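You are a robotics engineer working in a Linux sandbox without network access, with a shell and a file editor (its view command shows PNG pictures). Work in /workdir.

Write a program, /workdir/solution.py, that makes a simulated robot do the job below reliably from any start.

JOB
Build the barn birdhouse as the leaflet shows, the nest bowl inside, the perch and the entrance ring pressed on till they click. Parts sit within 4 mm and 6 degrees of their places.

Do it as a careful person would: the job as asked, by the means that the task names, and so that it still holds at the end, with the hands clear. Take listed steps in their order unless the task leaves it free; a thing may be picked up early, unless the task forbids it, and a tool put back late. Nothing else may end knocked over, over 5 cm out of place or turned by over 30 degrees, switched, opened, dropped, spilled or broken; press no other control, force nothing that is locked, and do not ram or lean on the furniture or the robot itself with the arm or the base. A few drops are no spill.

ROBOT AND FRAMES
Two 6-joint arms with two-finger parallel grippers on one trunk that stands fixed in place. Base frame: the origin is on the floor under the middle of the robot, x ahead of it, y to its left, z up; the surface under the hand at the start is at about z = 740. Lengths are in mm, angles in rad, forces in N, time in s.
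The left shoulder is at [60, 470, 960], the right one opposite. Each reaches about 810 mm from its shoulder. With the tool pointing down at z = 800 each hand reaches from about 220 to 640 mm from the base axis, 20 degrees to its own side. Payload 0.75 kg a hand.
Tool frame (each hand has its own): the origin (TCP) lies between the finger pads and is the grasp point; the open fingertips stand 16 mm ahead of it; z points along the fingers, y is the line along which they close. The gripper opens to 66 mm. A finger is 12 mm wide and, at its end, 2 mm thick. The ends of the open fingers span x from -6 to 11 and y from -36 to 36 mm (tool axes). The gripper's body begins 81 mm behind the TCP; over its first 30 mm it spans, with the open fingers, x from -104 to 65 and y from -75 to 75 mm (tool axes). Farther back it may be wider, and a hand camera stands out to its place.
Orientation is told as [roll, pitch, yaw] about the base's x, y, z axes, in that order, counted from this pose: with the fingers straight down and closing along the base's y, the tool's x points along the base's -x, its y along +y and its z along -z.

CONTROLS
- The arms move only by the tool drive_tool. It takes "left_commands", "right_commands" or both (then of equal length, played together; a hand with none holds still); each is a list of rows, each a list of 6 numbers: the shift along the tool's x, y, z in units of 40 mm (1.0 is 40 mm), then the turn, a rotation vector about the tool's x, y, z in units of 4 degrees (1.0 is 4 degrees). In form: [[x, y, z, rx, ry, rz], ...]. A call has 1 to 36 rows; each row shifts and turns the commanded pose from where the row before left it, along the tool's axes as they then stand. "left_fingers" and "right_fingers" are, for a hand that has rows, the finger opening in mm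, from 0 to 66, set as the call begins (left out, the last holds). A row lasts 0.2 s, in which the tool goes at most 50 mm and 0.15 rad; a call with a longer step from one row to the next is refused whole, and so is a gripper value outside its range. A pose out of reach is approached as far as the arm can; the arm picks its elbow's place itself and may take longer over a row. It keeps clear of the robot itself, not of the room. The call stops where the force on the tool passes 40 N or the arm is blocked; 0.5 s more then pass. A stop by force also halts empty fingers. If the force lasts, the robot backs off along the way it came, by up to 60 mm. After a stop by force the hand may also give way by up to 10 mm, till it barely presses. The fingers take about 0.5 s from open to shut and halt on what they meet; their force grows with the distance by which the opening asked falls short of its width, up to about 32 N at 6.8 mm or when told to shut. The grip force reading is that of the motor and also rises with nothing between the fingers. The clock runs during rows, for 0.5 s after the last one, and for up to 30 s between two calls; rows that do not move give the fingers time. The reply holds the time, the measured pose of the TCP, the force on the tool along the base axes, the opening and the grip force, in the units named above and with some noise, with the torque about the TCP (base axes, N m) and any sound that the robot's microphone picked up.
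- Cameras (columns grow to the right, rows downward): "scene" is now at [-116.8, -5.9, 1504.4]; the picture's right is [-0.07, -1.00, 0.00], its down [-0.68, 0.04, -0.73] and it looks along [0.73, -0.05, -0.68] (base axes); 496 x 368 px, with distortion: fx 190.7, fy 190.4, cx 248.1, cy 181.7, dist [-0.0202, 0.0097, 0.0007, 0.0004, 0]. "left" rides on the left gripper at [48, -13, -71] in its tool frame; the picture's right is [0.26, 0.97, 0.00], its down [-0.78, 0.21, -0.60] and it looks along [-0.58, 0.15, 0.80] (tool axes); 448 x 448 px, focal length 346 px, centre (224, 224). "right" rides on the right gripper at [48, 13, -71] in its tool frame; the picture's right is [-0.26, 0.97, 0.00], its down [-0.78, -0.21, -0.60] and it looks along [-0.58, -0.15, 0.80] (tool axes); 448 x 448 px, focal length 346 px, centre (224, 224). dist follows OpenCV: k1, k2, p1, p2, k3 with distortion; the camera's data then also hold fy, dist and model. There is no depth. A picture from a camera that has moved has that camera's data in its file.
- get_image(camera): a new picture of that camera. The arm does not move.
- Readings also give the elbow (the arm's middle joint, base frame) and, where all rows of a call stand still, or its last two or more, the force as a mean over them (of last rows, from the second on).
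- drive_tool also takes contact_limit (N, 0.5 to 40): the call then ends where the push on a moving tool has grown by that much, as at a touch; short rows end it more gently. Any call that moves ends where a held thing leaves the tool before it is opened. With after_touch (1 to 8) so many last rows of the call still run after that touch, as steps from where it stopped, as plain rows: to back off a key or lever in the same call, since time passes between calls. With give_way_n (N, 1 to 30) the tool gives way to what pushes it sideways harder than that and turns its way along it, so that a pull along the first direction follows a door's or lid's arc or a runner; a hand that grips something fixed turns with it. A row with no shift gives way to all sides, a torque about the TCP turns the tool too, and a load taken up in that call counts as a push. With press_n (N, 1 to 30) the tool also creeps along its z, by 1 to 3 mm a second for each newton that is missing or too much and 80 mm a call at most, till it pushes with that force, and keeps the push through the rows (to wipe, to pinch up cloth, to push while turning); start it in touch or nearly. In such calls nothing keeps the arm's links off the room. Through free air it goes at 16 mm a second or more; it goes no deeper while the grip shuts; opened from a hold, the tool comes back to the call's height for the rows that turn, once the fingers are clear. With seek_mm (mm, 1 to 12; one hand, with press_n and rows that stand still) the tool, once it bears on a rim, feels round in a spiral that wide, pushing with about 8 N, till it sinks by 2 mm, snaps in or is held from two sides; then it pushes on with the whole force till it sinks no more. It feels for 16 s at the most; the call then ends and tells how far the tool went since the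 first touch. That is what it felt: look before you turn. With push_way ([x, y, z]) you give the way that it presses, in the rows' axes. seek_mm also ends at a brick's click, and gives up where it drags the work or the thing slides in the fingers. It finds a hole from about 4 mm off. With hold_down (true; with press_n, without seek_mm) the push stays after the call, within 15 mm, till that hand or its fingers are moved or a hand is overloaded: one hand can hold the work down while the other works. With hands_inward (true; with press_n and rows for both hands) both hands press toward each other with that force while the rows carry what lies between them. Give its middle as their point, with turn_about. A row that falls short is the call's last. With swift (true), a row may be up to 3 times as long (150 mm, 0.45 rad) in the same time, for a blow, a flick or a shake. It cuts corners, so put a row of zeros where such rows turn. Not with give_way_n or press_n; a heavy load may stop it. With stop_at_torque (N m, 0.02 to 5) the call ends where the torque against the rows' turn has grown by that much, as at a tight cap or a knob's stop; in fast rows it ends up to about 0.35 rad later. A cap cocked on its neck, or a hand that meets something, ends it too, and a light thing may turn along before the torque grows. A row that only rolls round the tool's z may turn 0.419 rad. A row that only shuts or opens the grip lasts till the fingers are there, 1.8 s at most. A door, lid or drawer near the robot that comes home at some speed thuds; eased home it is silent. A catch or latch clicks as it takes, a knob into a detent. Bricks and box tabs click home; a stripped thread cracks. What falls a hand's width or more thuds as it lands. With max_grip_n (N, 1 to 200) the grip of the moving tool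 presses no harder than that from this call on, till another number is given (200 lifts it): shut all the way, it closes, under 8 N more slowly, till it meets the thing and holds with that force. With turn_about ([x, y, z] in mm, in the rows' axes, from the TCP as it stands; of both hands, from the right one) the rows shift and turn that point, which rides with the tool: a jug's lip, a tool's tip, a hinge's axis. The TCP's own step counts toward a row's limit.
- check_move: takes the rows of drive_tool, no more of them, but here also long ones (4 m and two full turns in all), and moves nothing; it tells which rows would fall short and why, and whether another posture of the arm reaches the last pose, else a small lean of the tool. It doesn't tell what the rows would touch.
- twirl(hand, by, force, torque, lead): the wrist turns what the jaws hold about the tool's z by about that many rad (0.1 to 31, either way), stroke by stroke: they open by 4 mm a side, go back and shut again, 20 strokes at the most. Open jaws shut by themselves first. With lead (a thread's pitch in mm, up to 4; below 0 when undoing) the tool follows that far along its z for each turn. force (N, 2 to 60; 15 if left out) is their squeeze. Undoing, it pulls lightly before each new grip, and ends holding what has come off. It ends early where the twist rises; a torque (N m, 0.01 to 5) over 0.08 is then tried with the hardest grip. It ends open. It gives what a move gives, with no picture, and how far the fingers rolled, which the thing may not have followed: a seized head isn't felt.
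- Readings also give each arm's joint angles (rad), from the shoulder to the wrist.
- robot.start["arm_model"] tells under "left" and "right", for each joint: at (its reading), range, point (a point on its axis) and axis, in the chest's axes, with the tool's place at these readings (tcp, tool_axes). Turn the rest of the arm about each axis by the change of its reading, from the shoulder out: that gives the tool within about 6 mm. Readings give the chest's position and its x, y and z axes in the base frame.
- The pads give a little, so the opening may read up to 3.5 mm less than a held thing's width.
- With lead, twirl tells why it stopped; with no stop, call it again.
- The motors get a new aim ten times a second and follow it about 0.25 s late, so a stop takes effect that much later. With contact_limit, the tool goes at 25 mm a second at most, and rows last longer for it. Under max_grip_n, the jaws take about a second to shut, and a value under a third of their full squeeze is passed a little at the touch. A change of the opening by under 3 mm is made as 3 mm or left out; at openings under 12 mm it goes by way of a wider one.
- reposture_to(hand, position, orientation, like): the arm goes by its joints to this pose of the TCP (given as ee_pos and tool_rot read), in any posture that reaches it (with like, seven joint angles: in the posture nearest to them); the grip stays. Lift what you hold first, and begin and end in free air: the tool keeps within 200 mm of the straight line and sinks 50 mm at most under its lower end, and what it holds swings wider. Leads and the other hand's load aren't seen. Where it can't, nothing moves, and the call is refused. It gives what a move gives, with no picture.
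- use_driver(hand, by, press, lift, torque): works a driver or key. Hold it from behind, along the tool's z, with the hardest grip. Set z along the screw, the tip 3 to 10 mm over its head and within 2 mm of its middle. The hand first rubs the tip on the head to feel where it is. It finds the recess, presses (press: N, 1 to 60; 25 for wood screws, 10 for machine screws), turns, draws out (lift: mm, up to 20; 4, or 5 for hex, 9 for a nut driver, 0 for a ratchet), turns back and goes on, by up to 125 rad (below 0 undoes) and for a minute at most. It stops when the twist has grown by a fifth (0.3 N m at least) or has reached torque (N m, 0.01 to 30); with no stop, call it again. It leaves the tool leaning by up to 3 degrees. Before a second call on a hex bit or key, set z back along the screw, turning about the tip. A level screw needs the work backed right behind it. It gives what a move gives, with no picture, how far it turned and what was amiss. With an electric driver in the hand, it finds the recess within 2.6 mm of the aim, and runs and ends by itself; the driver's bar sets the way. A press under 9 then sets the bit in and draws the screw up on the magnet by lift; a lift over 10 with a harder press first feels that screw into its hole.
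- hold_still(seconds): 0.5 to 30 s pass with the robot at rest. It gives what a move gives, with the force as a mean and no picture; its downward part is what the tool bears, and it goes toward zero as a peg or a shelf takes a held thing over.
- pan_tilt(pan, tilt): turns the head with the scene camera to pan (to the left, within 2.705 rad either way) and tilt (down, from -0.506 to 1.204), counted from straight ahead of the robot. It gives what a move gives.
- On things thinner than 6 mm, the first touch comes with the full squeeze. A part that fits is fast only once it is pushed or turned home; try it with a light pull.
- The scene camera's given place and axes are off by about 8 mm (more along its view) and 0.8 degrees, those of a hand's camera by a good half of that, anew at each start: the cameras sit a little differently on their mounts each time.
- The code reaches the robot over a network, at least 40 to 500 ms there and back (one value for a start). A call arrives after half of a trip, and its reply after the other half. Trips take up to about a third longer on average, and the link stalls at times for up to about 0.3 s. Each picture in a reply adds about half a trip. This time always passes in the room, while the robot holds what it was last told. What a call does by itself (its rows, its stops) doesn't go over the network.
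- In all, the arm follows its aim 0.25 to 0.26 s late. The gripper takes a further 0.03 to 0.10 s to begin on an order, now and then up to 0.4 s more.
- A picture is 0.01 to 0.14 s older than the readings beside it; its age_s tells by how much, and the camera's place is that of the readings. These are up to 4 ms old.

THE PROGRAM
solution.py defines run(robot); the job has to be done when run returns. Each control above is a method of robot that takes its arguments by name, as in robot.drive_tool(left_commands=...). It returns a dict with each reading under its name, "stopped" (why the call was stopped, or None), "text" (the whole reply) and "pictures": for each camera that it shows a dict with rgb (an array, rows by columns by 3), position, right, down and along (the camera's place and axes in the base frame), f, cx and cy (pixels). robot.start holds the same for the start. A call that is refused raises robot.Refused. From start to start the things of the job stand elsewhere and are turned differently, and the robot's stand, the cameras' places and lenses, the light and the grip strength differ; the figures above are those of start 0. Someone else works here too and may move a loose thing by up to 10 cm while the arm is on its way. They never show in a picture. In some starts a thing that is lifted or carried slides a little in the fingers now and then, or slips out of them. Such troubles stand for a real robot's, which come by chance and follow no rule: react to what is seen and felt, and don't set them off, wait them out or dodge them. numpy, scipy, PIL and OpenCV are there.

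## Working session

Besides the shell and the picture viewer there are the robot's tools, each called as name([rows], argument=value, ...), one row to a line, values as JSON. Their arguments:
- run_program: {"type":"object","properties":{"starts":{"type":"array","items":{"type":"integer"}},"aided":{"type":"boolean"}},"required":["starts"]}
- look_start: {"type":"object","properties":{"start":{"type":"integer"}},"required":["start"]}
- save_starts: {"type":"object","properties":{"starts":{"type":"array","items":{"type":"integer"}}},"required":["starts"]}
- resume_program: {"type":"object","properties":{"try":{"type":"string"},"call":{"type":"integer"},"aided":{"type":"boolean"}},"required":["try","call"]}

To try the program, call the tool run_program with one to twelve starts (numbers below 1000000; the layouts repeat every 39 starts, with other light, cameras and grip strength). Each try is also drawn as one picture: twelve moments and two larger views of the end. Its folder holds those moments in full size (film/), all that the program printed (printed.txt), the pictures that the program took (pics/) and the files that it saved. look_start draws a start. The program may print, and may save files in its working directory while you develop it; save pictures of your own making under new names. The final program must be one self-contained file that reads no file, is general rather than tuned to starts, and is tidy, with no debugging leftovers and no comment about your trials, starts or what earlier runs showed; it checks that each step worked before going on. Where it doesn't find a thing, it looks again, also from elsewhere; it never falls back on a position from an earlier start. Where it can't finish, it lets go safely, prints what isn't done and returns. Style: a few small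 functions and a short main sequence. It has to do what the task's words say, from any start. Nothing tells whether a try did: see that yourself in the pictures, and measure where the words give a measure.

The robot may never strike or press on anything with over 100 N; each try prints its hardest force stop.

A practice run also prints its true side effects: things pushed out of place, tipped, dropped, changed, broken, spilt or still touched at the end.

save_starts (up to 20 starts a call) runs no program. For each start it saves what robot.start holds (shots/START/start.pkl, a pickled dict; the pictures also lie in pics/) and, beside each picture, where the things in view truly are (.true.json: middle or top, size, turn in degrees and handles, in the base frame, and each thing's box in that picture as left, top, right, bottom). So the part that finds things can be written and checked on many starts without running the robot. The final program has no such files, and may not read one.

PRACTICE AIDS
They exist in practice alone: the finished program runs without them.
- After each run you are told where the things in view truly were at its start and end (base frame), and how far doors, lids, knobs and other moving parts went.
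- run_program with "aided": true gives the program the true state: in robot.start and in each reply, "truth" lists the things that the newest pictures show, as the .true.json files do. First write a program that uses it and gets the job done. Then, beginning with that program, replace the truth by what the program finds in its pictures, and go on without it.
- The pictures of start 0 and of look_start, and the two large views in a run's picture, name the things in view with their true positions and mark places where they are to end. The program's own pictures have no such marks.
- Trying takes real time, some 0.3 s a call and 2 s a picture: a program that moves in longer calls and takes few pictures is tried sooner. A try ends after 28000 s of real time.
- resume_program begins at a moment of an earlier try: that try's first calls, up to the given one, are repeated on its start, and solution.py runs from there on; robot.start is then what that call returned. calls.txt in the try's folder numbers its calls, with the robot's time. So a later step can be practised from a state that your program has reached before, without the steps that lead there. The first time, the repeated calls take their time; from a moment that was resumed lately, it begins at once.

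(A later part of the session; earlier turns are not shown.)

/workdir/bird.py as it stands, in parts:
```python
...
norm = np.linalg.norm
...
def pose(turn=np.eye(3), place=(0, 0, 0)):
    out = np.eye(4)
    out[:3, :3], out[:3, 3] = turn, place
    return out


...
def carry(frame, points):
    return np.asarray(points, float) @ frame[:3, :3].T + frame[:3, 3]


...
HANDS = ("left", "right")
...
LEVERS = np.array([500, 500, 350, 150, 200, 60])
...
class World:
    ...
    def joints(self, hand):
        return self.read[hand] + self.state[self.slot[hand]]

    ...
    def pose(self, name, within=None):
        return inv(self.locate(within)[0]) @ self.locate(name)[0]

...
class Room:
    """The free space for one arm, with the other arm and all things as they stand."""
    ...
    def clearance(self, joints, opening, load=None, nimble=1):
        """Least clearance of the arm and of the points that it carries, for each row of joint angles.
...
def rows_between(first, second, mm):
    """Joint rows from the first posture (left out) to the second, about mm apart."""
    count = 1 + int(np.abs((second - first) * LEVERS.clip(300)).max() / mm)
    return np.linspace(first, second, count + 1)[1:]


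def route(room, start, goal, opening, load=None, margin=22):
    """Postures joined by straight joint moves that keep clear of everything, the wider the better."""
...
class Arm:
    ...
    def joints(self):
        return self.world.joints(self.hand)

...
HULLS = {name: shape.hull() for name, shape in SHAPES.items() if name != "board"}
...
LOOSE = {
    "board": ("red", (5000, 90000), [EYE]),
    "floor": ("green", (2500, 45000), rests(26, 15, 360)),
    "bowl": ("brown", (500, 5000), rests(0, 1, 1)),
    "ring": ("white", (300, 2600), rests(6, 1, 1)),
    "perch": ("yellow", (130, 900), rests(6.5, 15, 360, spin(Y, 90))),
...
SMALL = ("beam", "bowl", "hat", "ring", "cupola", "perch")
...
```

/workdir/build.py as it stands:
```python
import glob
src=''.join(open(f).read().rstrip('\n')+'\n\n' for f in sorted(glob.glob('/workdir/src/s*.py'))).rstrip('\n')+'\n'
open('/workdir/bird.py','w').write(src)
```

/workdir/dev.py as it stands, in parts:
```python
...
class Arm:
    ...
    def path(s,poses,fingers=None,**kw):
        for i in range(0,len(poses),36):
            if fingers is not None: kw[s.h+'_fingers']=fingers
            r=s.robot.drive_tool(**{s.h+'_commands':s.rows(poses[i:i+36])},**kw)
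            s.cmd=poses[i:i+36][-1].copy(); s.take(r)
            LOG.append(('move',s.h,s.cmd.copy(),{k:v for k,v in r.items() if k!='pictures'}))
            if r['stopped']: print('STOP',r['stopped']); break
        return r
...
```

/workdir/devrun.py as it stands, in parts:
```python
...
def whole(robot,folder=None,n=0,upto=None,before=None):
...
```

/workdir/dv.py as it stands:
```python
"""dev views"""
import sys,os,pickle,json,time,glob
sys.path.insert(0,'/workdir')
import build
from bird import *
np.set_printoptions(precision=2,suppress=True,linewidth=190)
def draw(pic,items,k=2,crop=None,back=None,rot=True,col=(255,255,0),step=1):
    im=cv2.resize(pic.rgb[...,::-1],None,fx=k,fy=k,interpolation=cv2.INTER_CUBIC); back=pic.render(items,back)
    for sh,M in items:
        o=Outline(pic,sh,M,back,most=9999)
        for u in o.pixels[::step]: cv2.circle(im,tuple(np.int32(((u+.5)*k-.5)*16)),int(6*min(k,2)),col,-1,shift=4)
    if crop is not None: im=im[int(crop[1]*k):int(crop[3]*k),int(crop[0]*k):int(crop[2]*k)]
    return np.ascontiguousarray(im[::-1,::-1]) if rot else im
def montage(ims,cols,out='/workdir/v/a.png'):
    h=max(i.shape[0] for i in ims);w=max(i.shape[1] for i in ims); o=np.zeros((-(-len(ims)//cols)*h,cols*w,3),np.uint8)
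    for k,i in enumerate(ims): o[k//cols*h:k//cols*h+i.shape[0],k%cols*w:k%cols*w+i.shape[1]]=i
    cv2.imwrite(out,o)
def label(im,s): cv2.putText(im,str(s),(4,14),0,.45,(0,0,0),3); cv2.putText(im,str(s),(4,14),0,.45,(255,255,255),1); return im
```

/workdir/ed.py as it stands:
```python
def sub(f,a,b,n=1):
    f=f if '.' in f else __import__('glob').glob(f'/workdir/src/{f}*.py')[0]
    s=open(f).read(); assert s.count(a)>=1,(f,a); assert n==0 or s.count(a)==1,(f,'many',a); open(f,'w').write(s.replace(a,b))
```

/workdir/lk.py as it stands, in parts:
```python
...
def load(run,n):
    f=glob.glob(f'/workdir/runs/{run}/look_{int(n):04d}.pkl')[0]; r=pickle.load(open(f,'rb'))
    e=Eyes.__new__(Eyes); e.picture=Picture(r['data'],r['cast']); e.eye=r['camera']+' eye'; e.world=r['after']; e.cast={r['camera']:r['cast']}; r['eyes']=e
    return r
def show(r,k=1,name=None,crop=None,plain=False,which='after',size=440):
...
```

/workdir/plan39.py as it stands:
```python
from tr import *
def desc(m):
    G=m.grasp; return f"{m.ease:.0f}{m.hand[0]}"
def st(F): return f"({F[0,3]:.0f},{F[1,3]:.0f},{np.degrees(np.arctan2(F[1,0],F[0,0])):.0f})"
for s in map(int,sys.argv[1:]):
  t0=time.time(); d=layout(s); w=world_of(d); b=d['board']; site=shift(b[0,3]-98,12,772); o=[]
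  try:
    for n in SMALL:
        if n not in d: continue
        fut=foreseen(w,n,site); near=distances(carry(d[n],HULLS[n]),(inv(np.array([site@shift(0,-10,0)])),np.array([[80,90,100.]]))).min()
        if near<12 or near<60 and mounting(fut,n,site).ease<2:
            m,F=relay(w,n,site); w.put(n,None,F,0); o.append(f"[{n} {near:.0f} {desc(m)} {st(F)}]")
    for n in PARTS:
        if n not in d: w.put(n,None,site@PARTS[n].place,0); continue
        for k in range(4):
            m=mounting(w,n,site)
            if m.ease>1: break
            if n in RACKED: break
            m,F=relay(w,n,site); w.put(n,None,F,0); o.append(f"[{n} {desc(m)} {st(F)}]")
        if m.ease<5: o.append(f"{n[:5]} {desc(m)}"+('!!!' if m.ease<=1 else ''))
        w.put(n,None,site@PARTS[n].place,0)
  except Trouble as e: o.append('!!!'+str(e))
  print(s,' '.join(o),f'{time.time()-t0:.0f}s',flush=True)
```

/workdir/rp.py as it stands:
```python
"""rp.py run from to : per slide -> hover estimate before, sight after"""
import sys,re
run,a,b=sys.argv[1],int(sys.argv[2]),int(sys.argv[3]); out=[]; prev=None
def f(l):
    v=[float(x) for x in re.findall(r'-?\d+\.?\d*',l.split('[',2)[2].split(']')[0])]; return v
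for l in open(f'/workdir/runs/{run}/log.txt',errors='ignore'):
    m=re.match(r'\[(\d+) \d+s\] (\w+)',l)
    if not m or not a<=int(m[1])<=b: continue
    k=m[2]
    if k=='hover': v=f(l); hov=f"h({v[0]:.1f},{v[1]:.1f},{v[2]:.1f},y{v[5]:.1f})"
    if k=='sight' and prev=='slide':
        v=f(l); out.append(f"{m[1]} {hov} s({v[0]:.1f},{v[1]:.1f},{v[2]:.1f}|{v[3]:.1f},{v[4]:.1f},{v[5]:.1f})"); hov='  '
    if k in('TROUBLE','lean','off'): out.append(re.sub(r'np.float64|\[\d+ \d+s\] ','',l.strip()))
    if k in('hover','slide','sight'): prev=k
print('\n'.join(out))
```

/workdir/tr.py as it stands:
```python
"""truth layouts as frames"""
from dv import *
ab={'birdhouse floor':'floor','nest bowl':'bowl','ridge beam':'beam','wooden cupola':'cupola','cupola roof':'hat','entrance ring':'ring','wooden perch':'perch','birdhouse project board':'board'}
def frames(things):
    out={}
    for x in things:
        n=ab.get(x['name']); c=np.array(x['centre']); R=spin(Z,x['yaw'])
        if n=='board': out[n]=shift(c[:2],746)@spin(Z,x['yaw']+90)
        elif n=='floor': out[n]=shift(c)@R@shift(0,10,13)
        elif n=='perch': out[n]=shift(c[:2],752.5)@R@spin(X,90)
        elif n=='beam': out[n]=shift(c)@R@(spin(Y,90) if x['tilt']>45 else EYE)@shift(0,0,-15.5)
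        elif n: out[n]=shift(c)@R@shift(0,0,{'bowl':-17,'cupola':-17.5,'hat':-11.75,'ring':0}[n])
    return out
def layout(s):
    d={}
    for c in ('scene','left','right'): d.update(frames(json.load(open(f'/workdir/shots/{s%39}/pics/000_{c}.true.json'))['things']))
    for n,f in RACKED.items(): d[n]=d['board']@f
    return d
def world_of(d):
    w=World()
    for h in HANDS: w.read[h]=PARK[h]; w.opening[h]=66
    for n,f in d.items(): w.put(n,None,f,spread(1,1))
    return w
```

```bash
cd /workdir && python - <<'EOF'
from ed import sub
sub('s8','(35, 45, 55, 68, 80), liked=0','(35, 45, 55, 68, 80, 90), liked=0')
EOF
python build.py; python plan39.py 14 21; python - <<'EOF'
import tr
from lk import *
d=tr.layout(92); print({n:d[n][:3,3].round(0).tolist() for n in d if n in LOOSE})
EOF
grep -a -E "spot|checkpoint survey" runs/030_start92/log.txt | cut -c1-100; python - <<'EOF'
import sys; sys.path.insert(0,'/workdir')
from lk import *
for d in sorted(glob.glob('/workdir/runs/030_start*')):
    f=sorted(glob.glob(d+'/ck_*.pkl'))[0]; w=pickle.load(open(f,'rb')).world; print(d[-3:],f[-7:-4],[n for n in SMALL if n not in w.parent],end='; ')
EOF
```

```text
14 [floor 3r (420,55,-90)] flowe 4l [beam 12l (380,255,180)] [beam 6l (380,230,180)] first 3r secon 4r 18s
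21 [beam 3 11l (420,155,120)] [bowl -52 10r (380,-170,-130)] [hat -26 9r (380,-270,-30)] front -8l!!! [perch 11r (500,-495,-120)] [beam 8l (420,155,-60)] first 3r secon 1r 15s
{'floor': [597.0, -39.0, 772.0], 'bowl': [392.0, -149.0, 746.0], 'beam': [312.0, 289.0, 747.0], 'cupola': [386.0, 373.0, 746.0], 'ring': [361.0, -303.0, 752.0], 'perch': [459.0, -316.0, 752.0], 'board': [500.0, 30.0, 746.0]}
[4 10s]     s spot board: [506.  35. 746.] yaw -1 (0.2s)
[4 10s]     s spot floor: [608. -37. 772.] yaw 178 (0.8s)
[33 124s]     r spot ring: [ 359. -297.  752.] yaw -1 (0.1s)
[33 124s]     r spot perch: [ 457. -309.  751.] yaw -78 (0.8s)
[36 140s]     l spot cupola: [374. 378. 746.] yaw 76 (0.2s)
[38 144s]     l spot beam: [302. 293. 746.] yaw -154 (2.0s)
[41 158s]     r spot bowl: [ 387. -144.  747.] yaw -0 (0.2s)
[58 208s] == checkpoint survey
103 042 []; 108 047 []; 111 035 []; t78 044 []; t80 041 []; t83 075 []; t84 036 []; t86 037 []; t88 043 []; t92 058 ['hat']; t98 044 []; t99 049 []; 
```

```bash
cd /workdir && ls runs/030_start92/ | grep -E "look_00[3-5]" | tr '\n' ' '; cat runs/030_start92/*.txt | grep -a -i "cupola roof" | head -2 | cut -c1-200; python - <<'EOF'
from lk import *
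ns=[n for n in sorted(int(f[-8:-4]) for f in glob.glob('runs/030_start92/look_*.pkl')) if 33<=n<=58]
ims=[cv2.resize(show(load('030_start92',n),plain=True),(336,336),interpolation=cv2.INTER_AREA) for n in ns]
montage(ims,4)
EOF
```

```text
look_0031.pkl look_0033.pkl look_0036.pkl look_0038.pkl look_0041.pkl look_0043.pkl look_0046.pkl look_0048.pkl look_0050.pkl look_0053.pkl look_0055.pkl look_0058.pkl 
```

View /workdir/v/a.png

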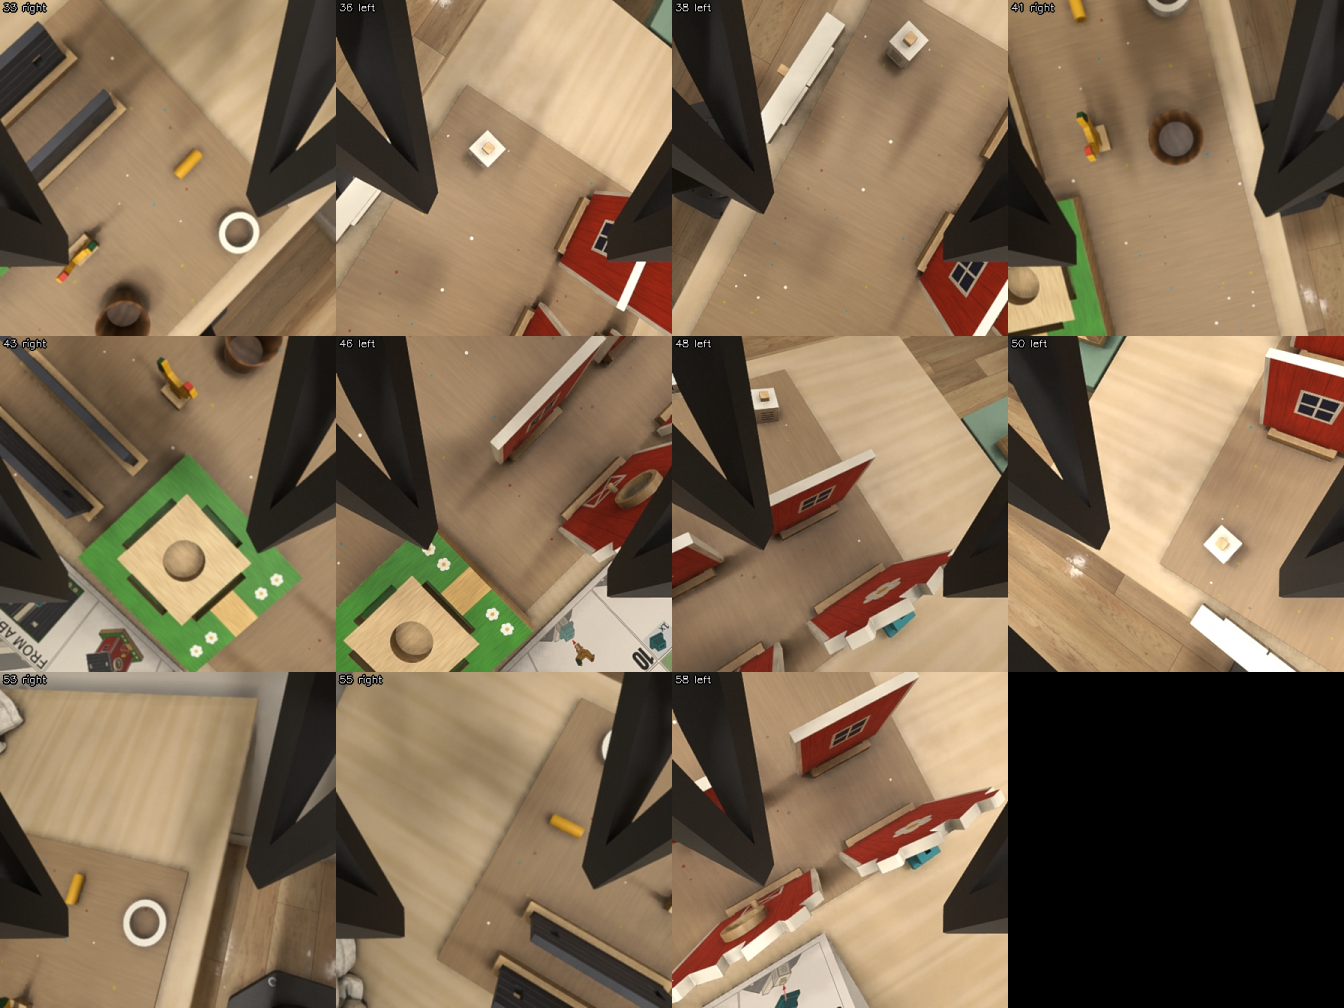

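```bash
cd /workdir && cat > t17.py <<'EOF'
from lk import *
import bird,time,re
bird.log=lambda *a: None
rng=np.random.default_rng(1); T=[]; out=[]
for run in ('030_start103','030_start84'):
  ns=sorted(int(f[-8:-4]) for f in glob.glob(f'runs/{run}/look_*.pkl'))
  prev=None
  for n in ns:
    r=pickle.load(open(f'runs/{run}/look_{n:04d}.pkl','rb')); w=r['before']
    if prev is not None:
      for h in HANDS:
        a,b=prev.joints(h),w.joints(h)
        if norm((a-b)*LEVERS)>250 and rng.random()<(.4 if '84' in run else 1 if n>265 else 0):
            load=[k for k,p in w.parent.items() if p==h]; pts=carry(w.pose(load[0],h),HULLS[load[0]]) if load else None
            room=Room(prev,h,load); t=time.time()
            try:
                way=route(room,a,b,w.opening[h],pts); rows=np.vstack([rows_between(x,y,15) for x,y in zip(way,way[1:])]); c=room.clearance(np.r_[[a],rows],w.opening[h],pts)
                out.append(f"{n}{h[0]} v{len(way)-2} {c[0]:.0f}/{c.min():.0f}/{c[-1]:.0f} n{(c<10).sum()} {time.time()-t:.1f}s")
            except Trouble: out.append(f'{n}{h[0]} FAIL {time.time()-t:.1f}s')
    prev=r['after']
print('; '.join(out))
EOF
python t17.py; cat > solution.py <<'EOF'
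import sys; sys.path.insert(0,'/workdir')
from devrun import *
def run(robot):
    whole(robot)
EOF
python -m pyflakes bird.py 2>/dev/null | grep -v "'log'" | head; df -h /workdir | tail -1
```

```text
/dev/vda        252G   11G   71G  13% /Traceback (most recent call last):
  File "/workdir/t17.py", line 14, in <module>
    load=[k for k,p in w.parent.items() if p==h]; pts=carry(w.pose(load[0],h),HULLS[load[0]]) if load else None
                                                                              ~~~~~^^^^^^^^^
KeyError: 'right eye'
```

```bash
cd /workdir && sed -i "s/if p==h\]/if p==h and k in HULLS]/" t17.py && python t17.py
```

```text
271r v2 -1/-1/30 n2 0.5s; 273r v0 32/32/155 n0 0.1s; 275r v0 155/38/38 n0 0.1s; 277r v0 44/34/43 n0 0.1s; 294r v0 139/43/43 n0 0.1s; 296r v1 45/33/33 n0 0.1s; 306l v0 109/46/66 n0 0.1s; 306r v1 23/23/27 n0 0.1s; 310l v0 66/35/35 n0 0.1s; 310r v0 27/27/102 n0 0.1s; 314l v1 37/32/32 n0 0.2s; 317l v0 32/32/109 n0 0.1s; 324r v0 102/23/23 n0 0.1s; 6l v0 112/112/180 n0 0.1s; 17l v0 48/43/57 n0 0.1s; 20r v0 110/62/62 n0 0.1s; 23r v0 166/119/122 n0 0.1s; 36r v0 161/110/110 n0 0.1s; 39r v0 110/30/30 n0 0.1s; 78l v1 19/14/14 n0 0.1s; 89l v2 9/9/25 n2 0.5s; 141r v0 50/50/111 n0 0.1s; 195l v3 8/8/17 n1 1.6s; 270l v1 15/15/110 n0 0.2s; 272r v1 29/15/15 n0 0.2s; 283r v1 16/16/25 n0 0.2s; 333r v2 33/-27/-27 n5 1.3s; 341r v1 14/14/37 n0 0.2s; 351l v1 111/38/38 n0 0.2s; 364l v1 37/10/10 n0 0.2s; 387l v1 7/7/28 n2 0.3s; 387r v1 25/25/110 n0 0.2s; 399l v1 30/17/17 n0 0.8s; 440l v0 23/23/110 n0 0.1s; 452l v0 110/89/89 n0 0.1s; 528r v0 25/25/111 n0 0.1s; 538r v0 111/64/64 n0 0.1s; 573l v0 111/77/77 n0 0.1s; 573r v2 17/17/23 n0 0.4s; 596l v0 78/78/111 n0 0.1s; 596r v1 31/25/34 n0 0.2s; 629r v0 31/31/111 n0 0.1s; 632l v0 75/75/110 n0 0.1s
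```

run_program(starts=[125,126,130,131,132,136,138,139,146,149,153,155])

```text
start 125: the program ran to its end; ended at 1601 s after 687 calls; force stops 0; side effects: none; picture: runs/032_start125/film.png
truly, at the start (base frame, mm): birdhouse floor middle [488.0, -46.0, 759.0], turned 104.0 degrees; nest bowl middle [392.0, -187.0, 763.0], turned -90.0 degrees; front gable middle [627.0, 153.0, 820.0], turned -90.0 degrees; flower gable middle [632.0, 298.0, 820.0], turned -90.0 degrees; window wall middle [532.0, 295.0, 804.0], turned -90.0 degrees; roof panel middle [632.0, -282.0, 783.0], turned -168.0 degrees; window wall middle [532.0, 151.0, 804.0], turned -90.0 degrees; roof panel middle [562.0, -282.0, 783.0], turned -168.0 degrees; ridge beam middle [402.0, 210.0, 765.0], turned 115.0 degrees; wooden cupola middle [484.0, 347.0, 763.0], turned 93.0 degrees; cupola roof middle [352.0, 100.0, 758.0], turned 144.0 degrees; rooster vane middle [477.0, -228.0, 772.0], turned -90.0 degrees; entrance ring middle [375.0, -295.0, 752.0], turned -22.0 degrees; wooden perch middle [434.0, -407.0, 752.0], turned -74.0 degrees; birdhouse project board middle [502.0, -27.0, 749.0], turned -90.0 degrees
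truly, at the end (base frame, mm): birdhouse floor middle [404.0, 1.0, 759.0], turned 0.0 degrees; front gable middle [404.0, -48.0, 833.0], turned 0.0 degrees; flower gable middle [404.0, 66.0, 833.0], turned 0.0 degrees; roof panel middle [361.0, 11.0, 890.0], turned 180.0 degrees; window wall middle [350.0, 11.0, 817.0], turned -90.0 degrees; roof panel middle [447.0, 11.0, 890.0], turned 0.0 degrees; ridge beam middle [404.0, 11.0, 910.0], turned 180.0 degrees; wooden cupola middle [404.0, 11.0, 936.0], turned -90.0 degrees; cupola roof middle [404.0, 11.0, 958.0], turned 0.0 degrees; rooster vane middle [406.0, 11.0, 984.0], turned 0.0 degrees
ALL DONE []

start 126: the program ran to its end; ended at 1499 s after 645 calls; force stops 0; side effects: none; picture: runs/032_start126/film.png
truly, at the start (base frame, mm): birdhouse floor middle [422.0, -124.0, 759.0], turned -55.0 degrees; nest bowl middle [603.0, -155.0, 763.0], turned -115.0 degrees; front gable middle [625.0, 60.0, 820.0], turned -90.0 degrees; flower gable middle [630.0, 205.0, 820.0], turned -90.0 degrees; window wall middle [530.0, 202.0, 804.0], turned -90.0 degrees; roof panel middle [630.0, -375.0, 783.0], turned -59.0 degrees; window wall middle [530.0, 58.0, 804.0], turned -90.0 degrees; roof panel middle [560.0, -375.0, 783.0], turned -59.0 degrees; ridge beam middle [440.0, 130.0, 765.0], turned 0.0 degrees; wooden cupola middle [426.0, 320.0, 757.0], turned 20.0 degrees; cupola roof middle [323.0, 68.0, 757.0], turned -36.0 degrees; rooster vane middle [475.0, -322.0, 772.0], turned -90.0 degrees; entrance ring middle [354.0, -351.0, 752.0], turned -24.0 degrees; wooden perch middle [432.0, -483.0, 752.0], turned -105.0 degrees; birdhouse project board middle [500.0, -120.0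, 749.0], turned -90.0 degrees
truly, at the end (base frame, mm): birdhouse floor middle [373.0, 6.0, 759.0], turned -1.0 degrees; front gable middle [373.0, -43.0, 833.0], turned -1.0 degrees; flower gable middle [374.0, 70.0, 833.0], turned -1.0 degrees; roof panel middle [331.0, 16.0, 890.0], turned 179.0 degrees; window wall middle [319.0, 16.0, 817.0], turned -91.0 degrees; roof panel middle [417.0, 15.0, 890.0], turned -1.0 degrees; ridge beam middle [374.0, 16.0, 910.0], turned -1.0 degrees; wooden cupola middle [374.0, 17.0, 936.0], turned 90.0 degrees; cupola roof middle [373.0, 16.0, 958.0], turned 1.0 degrees; rooster vane middle [375.0, 16.0, 984.0], turned 1.0 degrees
ALL DONE []

start 130: the program ran to its end; ended at 1342 s after 631 calls; force stops 0; side effects: none; picture: runs/032_start130/film.png
truly, at the start (base frame, mm): birdhouse floor middle [383.0, -141.0, 759.0], turned -1.0 degrees; nest bowl middle [578.0, -151.0, 763.0], turned -31.0 degrees; front gable middle [575.0, 60.0, 820.0], turned -90.0 degrees; flower gable middle [580.0, 205.0, 820.0], turned -90.0 degrees; window wall middle [480.0, 202.0, 804.0], turned -90.0 degrees; roof panel middle [580.0, -375.0, 783.0], turned -102.0 degrees; window wall middle [480.0, 58.0, 804.0], turned -90.0 degrees; roof panel middle [510.0, -375.0, 783.0], turned -102.0 degrees; ridge beam middle [391.0, 84.0, 765.0], turned 0.0 degrees; wooden cupola middle [340.0, 273.0, 763.0], turned -111.0 degrees; cupola roof middle [299.0, 106.0, 758.0], turned -141.0 degrees; rooster vane middle [425.0, -322.0, 772.0], turned -90.0 degrees; entrance ring middle [314.0, -294.0, 752.0], turned 77.0 degrees; wooden perch middle [448.0, -415.0, 752.0], turned 70.0 degrees; birdhouse project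 board middle [450.0, -120.0, 749.0], turned -90.0 degrees
truly, at the end (base frame, mm): birdhouse floor middle [357.0, 9.0, 759.0], turned 0.0 degrees; front gable middle [358.0, -40.0, 833.0], turned 1.0 degrees; flower gable middle [357.0, 73.0, 833.0], turned 0.0 degrees; roof panel middle [314.0, 19.0, 890.0], turned -179.0 degrees; window wall middle [303.0, 18.0, 817.0], turned -90.0 degrees; roof panel middle [400.0, 20.0, 890.0], turned 1.0 degrees; ridge beam middle [358.0, 18.0, 910.0], turned 1.0 degrees; wooden cupola middle [358.0, 19.0, 936.0], turned 1.0 degrees; cupola roof middle [358.0, 19.0, 958.0], turned -179.0 degrees; rooster vane middle [359.0, 19.0, 984.0], turned 1.0 degrees
ALL DONE []

start 131: the program ran to its end; ended at 1751 s after 827 calls; force stops 0; side effects: none; picture: runs/032_start131/film.png
truly, at the start (base frame, mm): birdhouse floor middle [597.0, -29.0, 759.0], turned 178.0 degrees; nest bowl middle [392.0, -149.0, 763.0], turned 136.0 degrees; front gable middle [625.0, 210.0, 820.0], turned -90.0 degrees; flower gable middle [630.0, 355.0, 820.0], turned -90.0 degrees; window wall middle [530.0, 352.0, 804.0], turned -90.0 degrees; roof panel middle [630.0, -225.0, 783.0], turned -180.0 degrees; window wall middle [530.0, 208.0, 804.0], turned -90.0 degrees; roof panel middle [560.0, -225.0, 783.0], turned -180.0 degrees; ridge beam middle [297.0, 290.0, 747.0], turned 176.0 degrees; wooden cupola middle [386.0, 373.0, 763.0], turned -104.0 degrees; rooster vane middle [475.0, -171.0, 772.0], turned -90.0 degrees; entrance ring middle [361.0, -303.0, 752.0], turned 1.0 degrees; wooden perch middle [459.0, -316.0, 752.0], turned 2.0 degrees; birdhouse project board middle [500.0, 30.0, 749.0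], turned -90.0 degrees
truly, at the end (base frame, mm): birdhouse floor middle [403.0, -5.0, 759.0], turned -1.0 degrees; front gable middle [403.0, -53.0, 833.0], turned -1.0 degrees; flower gable middle [404.0, 60.0, 833.0], turned -1.0 degrees; roof panel middle [360.0, 6.0, 890.0], turned 179.0 degrees; window wall middle [349.0, 6.0, 817.0], turned -91.0 degrees; roof panel middle [447.0, 5.0, 890.0], turned -1.0 degrees; ridge beam middle [404.0, 4.0, 910.0], turned 179.0 degrees; wooden cupola middle [404.0, 5.0, 936.0], turned -1.0 degrees; cupola roof middle [404.0, 5.0, 958.0], turned -1.0 degrees; rooster vane middle [406.0, 5.0, 984.0], turned -1.0 degrees
beam: the fingers missed the beam
beam: the beam is not where it was
hat: the hat sticks
ALL DONE []

start 132: the program ran to its end; ended at 995 s after 438 calls; force stops 0; side effects: none; picture: runs/032_start132/film.png
truly, at the start (base frame, mm): birdhouse floor middle [521.0, -92.0, 759.0], turned -94.0 degrees; nest bowl middle [390.0, -230.0, 763.0], turned -90.0 degrees; front gable middle [625.0, 110.0, 820.0], turned -90.0 degrees; flower gable middle [630.0, 255.0, 820.0], turned -90.0 degrees; window wall middle [530.0, 252.0, 804.0], turned -90.0 degrees; roof panel middle [630.0, -325.0, 783.0], turned -174.0 degrees; window wall middle [530.0, 108.0, 804.0], turned -90.0 degrees; roof panel middle [560.0, -325.0, 783.0], turned -174.0 degrees; ridge beam middle [382.0, 73.0, 765.0], turned 124.0 degrees; wooden cupola middle [420.0, 346.0, 761.0], turned 55.0 degrees; cupola roof middle [377.0, 182.0, 758.0], turned -96.0 degrees; rooster vane middle [475.0, -271.0, 772.0], turned -90.0 degrees; entrance ring middle [379.0, -299.0, 752.0], turned -166.0 degrees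; birdhouse project board middle [500.0, -70.0, 749.0], turned -90.0 degrees
truly, at the end (base frame, mm): birdhouse floor middle [385.0, -8.0, 759.0], turned 1.0 degrees; nest bowl middle [385.0, 3.0, 775.0], turned 104.0 degrees; front gable middle [387.0, -60.0, 833.0], turned 1.0 degrees; flower gable middle [384.0, 56.0, 833.0], turned 1.0 degrees; window wall middle [439.0, 3.0, 817.0], turned -89.0 degrees; roof panel middle [624.0, -318.0, 783.0], turned -1.0 degrees; window wall middle [331.0, 1.0, 817.0], turned -89.0 degrees; roof panel middle [554.0, -320.0, 783.0], turned -1.0 degrees; ridge beam middle [418.0, -392.0, 765.0], turned 122.0 degrees; wooden cupola middle [401.0, 348.0, 760.0], turned 20.0 degrees; cupola roof middle [354.0, 180.0, 758.0], turned -94.0 degrees; rooster vane middle [467.0, -270.0, 772.0], turned -88.0 degrees; entrance ring middle [372.0, -300.0, 752.0], turned -164.0 degrees; wooden perch middle [387.0, -78.0, 816.0], turned 4.0 degrees
perch: the perch is not where it was
perch: the perch is not where it was
perch: the perch is not where it was
perch: the perch is not where it was
FAILED Lost('the perch is not where it was')

start 136: the program ran to its end; ended at 1361 s after 601 calls; force stops 0; side effects: none; picture: runs/032_start136/film.png
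truly, at the start (base frame, mm): birdhouse floor middle [486.0, -89.0, 759.0], turned 179.0 degrees; nest bowl middle [370.0, -241.0, 763.0], turned 21.0 degrees; front gable middle [575.0, 110.0, 820.0], turned -90.0 degrees; flower gable middle [580.0, 255.0, 820.0], turned -90.0 degrees; window wall middle [480.0, 252.0, 804.0], turned -90.0 degrees; roof panel middle [580.0, -325.0, 783.0], turned -175.0 degrees; window wall middle [480.0, 108.0, 804.0], turned -90.0 degrees; roof panel middle [510.0, -325.0, 783.0], turned -175.0 degrees; ridge beam middle [430.0, 136.0, 765.0], turned -16.0 degrees; wooden cupola middle [384.0, 276.0, 763.0], turned -147.0 degrees; cupola roof middle [316.0, -120.0, 758.0], turned -178.0 degrees; rooster vane middle [425.0, -272.0, 772.0], turned -90.0 degrees; entrance ring middle [271.0, -368.0, 750.0], turned 13.0 degrees; wooden perch middle [484.0, -437.0, 752.0], turned -161.0 degrees; birdhouse project board middle [450.0, -70.0, 749.0], turned -90.0 degrees
truly, at the end (base frame, mm): birdhouse floor middle [356.0, 6.0, 759.0], turned 0.0 degrees; front gable middle [357.0, -42.0, 833.0], turned 0.0 degrees; flower gable middle [356.0, 70.0, 833.0], turned 0.0 degrees; roof panel middle [313.0, 15.0, 890.0], turned -180.0 degrees; window wall middle [302.0, 16.0, 817.0], turned -90.0 degrees; roof panel middle [399.0, 17.0, 890.0], turned 0.0 degrees; ridge beam middle [356.0, 15.0, 910.0], turned 0.0 degrees; wooden cupola middle [357.0, 15.0, 936.0], turned 1.0 degrees; cupola roof middle [357.0, 15.0, 958.0], turned -179.0 degrees; rooster vane middle [358.0, 15.0, 984.0], turned 1.0 degrees
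ALL DONE []

start 138: the program ran to its end; ended at 1835 s after 778 calls; force stops 0; side effects: none; picture: runs/032_start138/film.png
truly, at the start (base frame, mm): birdhouse floor middle [562.0, -175.0, 759.0], turned -108.0 degrees; nest bowl middle [457.0, -7.0, 763.0], turned 94.0 degrees; front gable middle [625.0, 60.0, 820.0], turned -90.0 degrees; flower gable middle [630.0, 205.0, 820.0], turned -90.0 degrees; window wall middle [530.0, 202.0, 804.0], turned -90.0 degrees; roof panel middle [630.0, -375.0, 783.0], turned -179.0 degrees; window wall middle [530.0, 58.0, 804.0], turned -90.0 degrees; roof panel middle [560.0, -375.0, 783.0], turned -179.0 degrees; ridge beam middle [297.0, 140.0, 747.0], turned -177.0 degrees; wooden cupola middle [578.0, 294.0, 761.0], turned -3.0 degrees; cupola roof middle [322.0, 17.0, 757.0], turned -27.0 degrees; rooster vane middle [475.0, -322.0, 772.0], turned -90.0 degrees; entrance ring middle [422.0, -370.0, 752.0], turned -94.0 degrees; wooden perch middle [511.0, -492.0, 752.0], turned 169.0 degrees; birdhouse project board middle [500.0, -120.0, 749.0], turned -90.0 degrees
truly, at the end (base frame, mm): birdhouse floor middle [392.0, 5.0, 759.0], turned -1.0 degrees; front gable middle [391.0, -44.0, 833.0], turned -1.0 degrees; flower gable middle [393.0, 69.0, 833.0], turned -1.0 degrees; roof panel middle [349.0, 15.0, 890.0], turned 179.0 degrees; window wall middle [338.0, 16.0, 817.0], turned -91.0 degrees; roof panel middle [435.0, 13.0, 890.0], turned -1.0 degrees; ridge beam middle [392.0, 14.0, 910.0], turned 179.0 degrees; wooden cupola middle [393.0, 15.0, 936.0], turned -91.0 degrees; cupola roof middle [393.0, 15.0, 958.0], turned 180.0 degrees; rooster vane middle [394.0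, 15.0, 984.0], turned 0.0 degrees
floor: the fingers missed the beam
cupola: the cupola is not where it was
ALL DONE []

start 139: the program ran to its end; ended at 1651 s after 752 calls; force stops 0; side effects: none; picture: runs/032_start139/film.png
truly, at the start (base frame, mm): birdhouse floor middle [564.0, -114.0, 759.0], turned 42.0 degrees; nest bowl middle [387.0, -129.0, 763.0], turned 20.0 degrees; front gable middle [625.0, 110.0, 820.0], turned -90.0 degrees; flower gable middle [630.0, 255.0, 820.0], turned -90.0 degrees; window wall middle [530.0, 252.0, 804.0], turned -90.0 degrees; roof panel middle [630.0, -325.0, 783.0], turned -177.0 degrees; window wall middle [530.0, 108.0, 804.0], turned -90.0 degrees; roof panel middle [560.0, -325.0, 783.0], turned -177.0 degrees; ridge beam middle [445.0, 112.0, 765.0], turned 2.0 degrees; wooden cupola middle [447.0, 255.0, 763.0], turned -25.0 degrees; cupola roof middle [489.0, 169.0, 758.0], turned 93.0 degrees; rooster vane middle [475.0, -272.0, 772.0], turned -90.0 degrees; entrance ring middle [418.0, -317.0, 752.0], turned -176.0 degrees; wooden perch middle [526.0, -365.0, 752.0], turned -35.0 degrees; birdhouse project board middle [500.0, -70.0, 749.0], turned -90.0 degrees
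truly, at the end (base frame, mm): birdhouse floor middle [393.0, 11.0, 759.0], turned -2.0 degrees; front gable middle [392.0, -38.0, 833.0], turned -2.0 degrees; flower gable middle [396.0, 75.0, 833.0], turned -2.0 degrees; roof panel middle [351.0, 22.0, 890.0], turned 178.0 degrees; window wall middle [340.0, 23.0, 817.0], turned -92.0 degrees; roof panel middle [437.0, 19.0, 890.0], turned -2.0 degrees; ridge beam middle [394.0, 21.0, 910.0], turned -2.0 degrees; wooden cupola middle [394.0, 21.0, 936.0], turned 87.0 degrees; cupola roof middle [394.0, 22.0, 958.0], turned 177.0 degrees; rooster vane middle [395.0, 22.0, 984.0], turned -3.0 degrees
floor: the floor is not where it was
ring: the ring did not click
ALL DONE []

start 146: the program ran to its end; ended at 1472 s after 722 calls; force stops 0; side effects: none; picture: runs/032_start146/film.png
truly, at the start (base frame, mm): birdhouse floor middle [401.0, -71.0, 759.0], turned -165.0 degrees; nest bowl middle [390.0, -280.0, 763.0], turned -90.0 degrees; front gable middle [625.0, 60.0, 820.0], turned -90.0 degrees; flower gable middle [630.0, 205.0, 820.0], turned -90.0 degrees; window wall middle [530.0, 202.0, 804.0], turned -90.0 degrees; roof panel middle [630.0, -375.0, 783.0], turned -38.0 degrees; window wall middle [530.0, 58.0, 804.0], turned -90.0 degrees; roof panel middle [560.0, -375.0, 783.0], turned -38.0 degrees; ridge beam middle [440.0, 130.0, 765.0], turned 0.0 degrees; wooden cupola middle [385.0, 278.0, 763.0], turned -153.0 degrees; cupola roof middle [581.0, 171.0, 758.0], turned 16.0 degrees; rooster vane middle [475.0, -322.0, 772.0], turned -90.0 degrees; entrance ring middle [328.0, -371.0, 752.0], turned 119.0 degrees; wooden perch middle [431.0, -450.0, 752.0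], turned -169.0 degrees; birdhouse project board middle [500.0, -120.0, 749.0], turned -90.0 degrees
truly, at the end (base frame, mm): birdhouse floor middle [392.0, 5.0, 759.0], turned -2.0 degrees; front gable middle [390.0, -44.0, 833.0], turned -2.0 degrees; flower gable middle [394.0, 69.0, 833.0], turned -2.0 degrees; roof panel middle [349.0, 16.0, 890.0], turned 178.0 degrees; window wall middle [338.0, 16.0, 817.0], turned -92.0 degrees; roof panel middle [435.0, 14.0, 890.0], turned -2.0 degrees; ridge beam middle [392.0, 16.0, 910.0], turned -2.0 degrees; wooden cupola middle [392.0, 16.0, 936.0], turned -3.0 degrees; cupola roof middle [391.0, 16.0, 958.0], turned -3.0 degrees; rooster vane middle [393.0, 16.0, 984.0], turned -3.0 degrees
cupola: the cupola is not where it was
ALL DONE []

start 149: the program ran to its end; ended at 1786 s after 834 calls; force stops 0; side effects: none; picture: runs/032_start149/film.png
truly, at the start (base frame, mm): birdhouse floor middle [479.0, -115.0, 759.0], turned 12.0 degrees; nest bowl middle [460.0, -277.0, 763.0], turned 116.0 degrees; front gable middle [668.0, 56.0, 820.0], turned -89.0 degrees; flower gable middle [670.0, 201.0, 820.0], turned -89.0 degrees; window wall middle [570.0, 196.0, 804.0], turned -89.0 degrees; roof panel middle [679.0, -379.0, 783.0], turned -103.0 degrees; window wall middle [572.0, 52.0, 804.0], turned -89.0 degrees; roof panel middle [609.0, -380.0, 783.0], turned -103.0 degrees; ridge beam middle [480.0, 155.0, 765.0], turned -164.0 degrees; cupola roof middle [393.0, 279.0, 757.0], turned 125.0 degrees; rooster vane middle [523.0, -328.0, 772.0], turned -89.0 degrees; entrance ring middle [474.0, -356.0, 752.0], turned 5.0 degrees; wooden perch middle [509.0, -528.0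, 752.0], turned 5.0 degrees; birdhouse project board middle [545.0, -126.0, 749.0], turned -89.0 degrees
truly, at the end (base frame, mm): birdhouse floor middle [379.0, 10.0, 759.0], turned 8.0 degrees; nest bowl middle [379.0, 20.0, 775.0], turned -136.0 degrees; front gable middle [387.0, -38.0, 833.0], turned 8.0 degrees; flower gable middle [370.0, 73.0, 833.0], turned 8.0 degrees; window wall middle [431.0, 27.0, 817.0], turned -82.0 degrees; roof panel middle [661.0, -352.0, 783.0], turned -142.0 degrees; window wall middle [325.0, 11.0, 817.0], turned -82.0 degrees; roof panel middle [592.0, -361.0, 783.0], turned -142.0 degrees; ridge beam middle [378.0, 19.0, 910.0], turned -172.0 degrees; wooden cupola middle [528.0, 216.0, 763.0], turned -1.0 degrees; cupola roof middle [310.0, 212.0, 758.0], turned 98.0 degrees; rooster vane middle [500.0, -320.0, 772.0], turned -82.0 degrees; entrance ring middle [387.0, -44.0, 860.0], turned 8.0 degrees; wooden perch middle [389.0, -56.0, 818.0], turned -172.0 degrees
perch: the perch does not go in
perch: the perch does not go in
perch: the perch is not where it was
first panel: the first panel is out of reach
first panel: the first panel is out of reach
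first panel: the first panel is out of reach
first panel: the first panel is out of reach
FAILED Trouble('the first panel is out of reach')

start 153: the program ran to its end; ended at 1659 s after 731 calls; force stops 0; side effects: none; picture: runs/032_start153/film.png
truly, at the start (base frame, mm): birdhouse floor middle [566.0, -283.0, 759.0], turned 6.0 degrees; nest bowl middle [426.0, -156.0, 763.0], turned 158.0 degrees; front gable middle [626.0, -45.0, 820.0], turned -90.0 degrees; flower gable middle [631.0, 100.0, 820.0], turned -90.0 degrees; window wall middle [531.0, 97.0, 804.0], turned -90.0 degrees; roof panel middle [630.0, -480.0, 783.0], turned -178.0 degrees; window wall middle [531.0, -47.0, 804.0], turned -90.0 degrees; roof panel middle [560.0, -480.0, 783.0], turned -178.0 degrees; ridge beam middle [475.0, -9.0, 765.0], turned -165.0 degrees; wooden cupola middle [448.0, 183.0, 762.0], turned 27.0 degrees; cupola roof middle [339.0, 38.0, 758.0], turned 92.0 degrees; rooster vane middle [475.0, -426.0, 772.0], turned -90.0 degrees; entrance ring middle [334.0, -263.0, 752.0], turned 51.0 degrees; wooden perch middle [393.0, -604.0, 752.0], turned -87.0 degrees; birdhouse project board middle [500.0, -225.0, 749.0], turned -90.0 degrees
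truly, at the end (base frame, mm): birdhouse floor middle [341.0, 7.0, 759.0], turned 3.0 degrees; front gable middle [344.0, -42.0, 833.0], turned 3.0 degrees; flower gable middle [338.0, 70.0, 833.0], turned 3.0 degrees; roof panel middle [298.0, 14.0, 890.0], turned -177.0 degrees; window wall middle [287.0, 13.0, 817.0], turned -87.0 degrees; roof panel middle [384.0, 18.0, 890.0], turned 3.0 degrees; ridge beam middle [341.0, 16.0, 910.0], turned -177.0 degrees; wooden cupola middle [341.0, 16.0, 936.0], turned 94.0 degrees; cupola roof middle [369.0, -269.0, 758.0], turned -86.0 degrees; rooster vane middle [430.0, -423.0, 772.0], turned -87.0 degrees; birdhouse project board middle [445.0, -220.0, 749.0], turned -87.0 degrees
bowl: the bowl sticks
cupola: the cupola is not where it was
hat: the floor is not where it was
hat: the floor is not where it was
hat: the floor is not where it was
hat: the floor is not where it was
FAILED Lost('the floor is not where it was')

start 155: the program ran to its end; ended at 1425 s after 715 calls; force stops 0; side effects: none; picture: runs/032_start155/film.png
truly, at the start (base frame, mm): birdhouse floor middle [409.0, -34.0, 759.0], turned 0.0 degrees; nest bowl middle [585.0, -186.0, 763.0], turned 51.0 degrees; front gable middle [625.0, 110.0, 820.0], turned -90.0 degrees; flower gable middle [630.0, 255.0, 820.0], turned -90.0 degrees; window wall middle [530.0, 252.0, 804.0], turned -90.0 degrees; roof panel middle [630.0, -325.0, 783.0], turned -39.0 degrees; window wall middle [530.0, 108.0, 804.0], turned -90.0 degrees; roof panel middle [560.0, -325.0, 783.0], turned -39.0 degrees; ridge beam middle [332.0, 239.0, 765.0], turned 2.0 degrees; wooden cupola middle [426.0, 329.0, 763.0], turned 23.0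 degrees; cupola roof middle [369.0, 105.0, 758.0], turned -52.0 degrees; rooster vane middle [475.0, -271.0, 772.0], turned -90.0 degrees; entrance ring middle [425.0, -316.0, 752.0], turned 28.0 degrees; wooden perch middle [508.0, -467.0, 752.0], turned -35.0 degrees; birdhouse project board middle [500.0, -70.0, 749.0], turned -90.0 degrees
truly, at the end (base frame, mm): birdhouse floor middle [390.0, 10.0, 759.0], turned 2.0 degrees; front gable middle [392.0, -39.0, 833.0], turned 2.0 degrees; flower gable middle [388.0, 74.0, 833.0], turned 2.0 degrees; roof panel middle [346.0, 18.0, 890.0], turned -178.0 degrees; window wall middle [335.0, 18.0, 817.0], turned -88.0 degrees; roof panel middle [433.0, 21.0, 890.0], turned 2.0 degrees; ridge beam middle [389.0, 21.0, 910.0], turned 2.0 degrees; wooden cupola middle [389.0, 21.0, 936.0], turned -178.0 degrees; cupola roof middle [389.0, 21.0, 958.0], turned -178.0 degrees; rooster vane middle [390.0, 21.0, 984.0], turned 2.0 degrees
cupola: the cupola is not where it was
ALL DONE []
```

```bash
cd /workdir
grep -a -n -E "TROUBLE|checkpoint" runs/032_start132/log.txt | tail -7 | cut -c1-120; python rp.py 032_start132 330 440; grep -a -E "perch:" runs/032_start132/log.txt | tail -22 | cut -c1-100
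```

```text
435:[259 585s] == checkpoint flower gable
603:[341 741s] == checkpoint front gable
694:[408 905s] TROUBLE the perch is not where it was
702:[417 932s] TROUBLE the perch is not where it was
710:[426 958s] TROUBLE the perch is not where it was
719:[436 986s] TROUBLE the perch is not where it was
722:    b.mount(name); checkpoint(b,name)
[346 765s]     r perch: ok q0.63 f0.76 n70 s1.9 d3.9/0.5 x1
[348 779s]     r perch: ok q0.67 f0.85 n66 s1.8 d1.7/0.3
[350 781s]     r perch: ok q0.71 f0.84 n65 s1.7 d0.9/0.1
[357 791s]     r perch: ok q0.57 f0.60 n49 s0.5 d0.6/0.5
[359 795s]     r perch: ok q0.54 f0.55 n50 s0.6 d0.2/0.5
[365 805s]     r perch: ok q0.70 f0.82 n48 s2.5 d2.4/0.5
[367 814s]     r perch: ok q0.73 f0.84 n48 s1.4 d0.7/0.3
[369 816s]     r perch: ok q0.69 f0.87 n49 s0.9 d0.4/0.1
[375 825s]     r perch: ok q0.73 f0.71 n52 s0.8 d1.0/0.8
[379 842s]     l perch: ok q0.82 f0.75 n52 s3.2 d2.1/3.7
[380 842s]     r perch: ok q0.68 f0.80 n43 s5.4 d1.1/3.3
[383 848s]     l perch: ok q0.79 f0.71 n45 s0.9 d0.7/0.9
[384 848s]     r perch: ok q0.58 f0.80 n48 s4.3 d0.8/0.7
[389 857s]     l perch: ok q0.37 f0.57 n31 s0.6 d0.3/1.1
[390 857s]     r perch: ok q0.53 f0.80 n47 s1.6 d0.3/0.5
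[392 861s]     l perch: ok q0.50 f0.61 n32 s1.1 d0.3/2.1
[393 861s]     r perch: ok q0.56 f0.79 n52 s2.1 d0.4/0.7
[396 867s]     l perch: ok q0.59 f0.71 n53 s2.8 d1.9/3.2
[397 867s]     r perch: ok q0.51 f0.75 n48 s3.4 d0.7/0.5
[410 912s]     r perch: ok q0.56 f0.79 n59 s3.8 d6.9/3.6
[419 939s]     r perch: ok q0.64 f0.80 n55 s1.7 d2.8/3.0
[428 965s]     r perch: ok q0.62 f0.78 n63 s2.6 d3.5/3.7Traceback (most recent call last):
  File "/workdir/rp.py", line 12, in <module>
    v=f(l); out.append(f"{m[1]} {hov} s({v[0]:.1f},{v[1]:.1f},{v[2]:.1f}|{v[3]:.1f},{v[4]:.1f},{v[5]:.1f})"); hov='  '
                                 ^^^
NameError: name 'hov' is not defined
```

```bash
cd /workdir && sed -i 's/out=\[\]; prev=None/out=[]; prev=None; hov=""/' rp.py; python rp.py 032_start132 376 440; sed -n '684,712p' runs/032_start132/log.txt | cut -c1-190; python lk.py 032_start132 392@perch 396@perch 397@perch 410@perch 419@perch 400 c=3
```

```text
390 h(0.2,0.5,1.9,y-0.0) s(0.1,0.5,-3.9|1.2,-0.8,1.0)
393    s(-0.2,0.3,-7.2|-0.2,0.6,0.3)
off perch 1.9 3.6
TROUBLE the perch is not where it was
off perch 3.7 2.8
TROUBLE the perch is not where it was
off perch 1.0 1.6
TROUBLE the perch is not where it was
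off perch 1.5 3.0
TROUBLE the perch is not where it was
[397 867s]     r perch: ok q0.51 f0.75 n48 s3.4 d0.7/0.5
[397 867s] sight [-0.33 -0.06 -6.84  3.16  0.11  0.23] 6.7
[397 867s] off perch 1.9 3.6
[397 867s] pinching (np.float64(3.0), 0, 'right')
[401 890s]     r floor: ok q0.60 f0.57 n359 s0.8 d0.8/0.1
[401 890s]     r front gable: ok q0.67 f0.68 n275 s2.6 d0.2/0.4
[403 896s]       settle 1 [ 1.71 -1.06 -0.14 -0.36 -0.17  0.01] 2.4
[404 897s]       settle 1 [ 2.02 -0.48  0.21 -0.04  0.04  0.29] 1.5
[405 899s]       settle 1 [-0.57  0.26 -0.14 -0.09  0.22 -0.26] 2.1
[406 901s] clinch right [ 0.26 -0.   -0.97] 33.7  1.0 [-0.43 -1.38 -0.06  0.19 -0.04  0.27]
[408 905s] TROUBLE the perch is not where it was
[410 912s]     r perch: ok q0.56 f0.79 n59 s3.8 d6.9/3.6
[410 912s] off perch 3.7 2.8
[410 912s] pinching (np.float64(-1.0), 0, 'right')
[412 920s]     r floor: ok q0.58 f0.54 n275 s1.8 d2.4/1.3
[412 920s]     r front gable: ok q0.54 f0.58 n251 s1.4 d0.9/2.6 x1
[414 926s]       settle 1 [ 0.88  0.31  0.12  0.02  0.01 -0.14] 1.6
[415 927s] clinch right [ 0.26 -0.   -0.97] 34.1  0.8 [ 0.49 -1.03 -0.44  0.24  0.05  0.14]
[417 932s] TROUBLE the perch is not where it was
[419 939s]     r perch: ok q0.64 f0.80 n55 s1.7 d2.8/3.0
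[419 939s] off perch 1.0 1.6
[419 939s] pinching (np.float64(-1.0), 0, 'right')
[421 946s]     r floor: ok q0.44 f0.40 n190 s1.4 d0.4/1.3
[421 946s]     r front gable: ok q0.68 f0.69 n259 s1.1 d0.3/2.8 x1
[423 952s]       settle 1 [ 0.34  0.67 -0.22  0.36 -0.1   0.  ] -1.2
[424 953s] clinch right [ 0.26 -0.   -0.97] 34.5  1.8 [ 0.38 -1.11  0.12  0.58  0.11  0.06]
[426 958s] TROUBLE the perch is not where it was
[428 965s]     r perch: ok q0.62 f0.78 n63 s2.6 d3.5/3.7
[428 965s] off perch 1.5 3.0Traceback (most recent call last):
  File "/workdir/lk.py", line 26, in <module>
    plain=a.endswith('!'); a=a.rstrip('!'); n,_,c=a.partition('@'); r=load(run,n)
                                                                      ~~~~^^^^^^^
  File "/workdir/lk.py", line 4, in load
    f=glob.glob(f'/workdir/runs/{run}/look_{int(n):04d}.pkl')[0]; r=pickle.load(open(f,'rb'))
      ~~~~~~~~~~~~~~~~~~~~~~~~~~~~~~~~~~~~~~~~~~~~~~~~~~~~~~~^^^
IndexError: list index out of range
```

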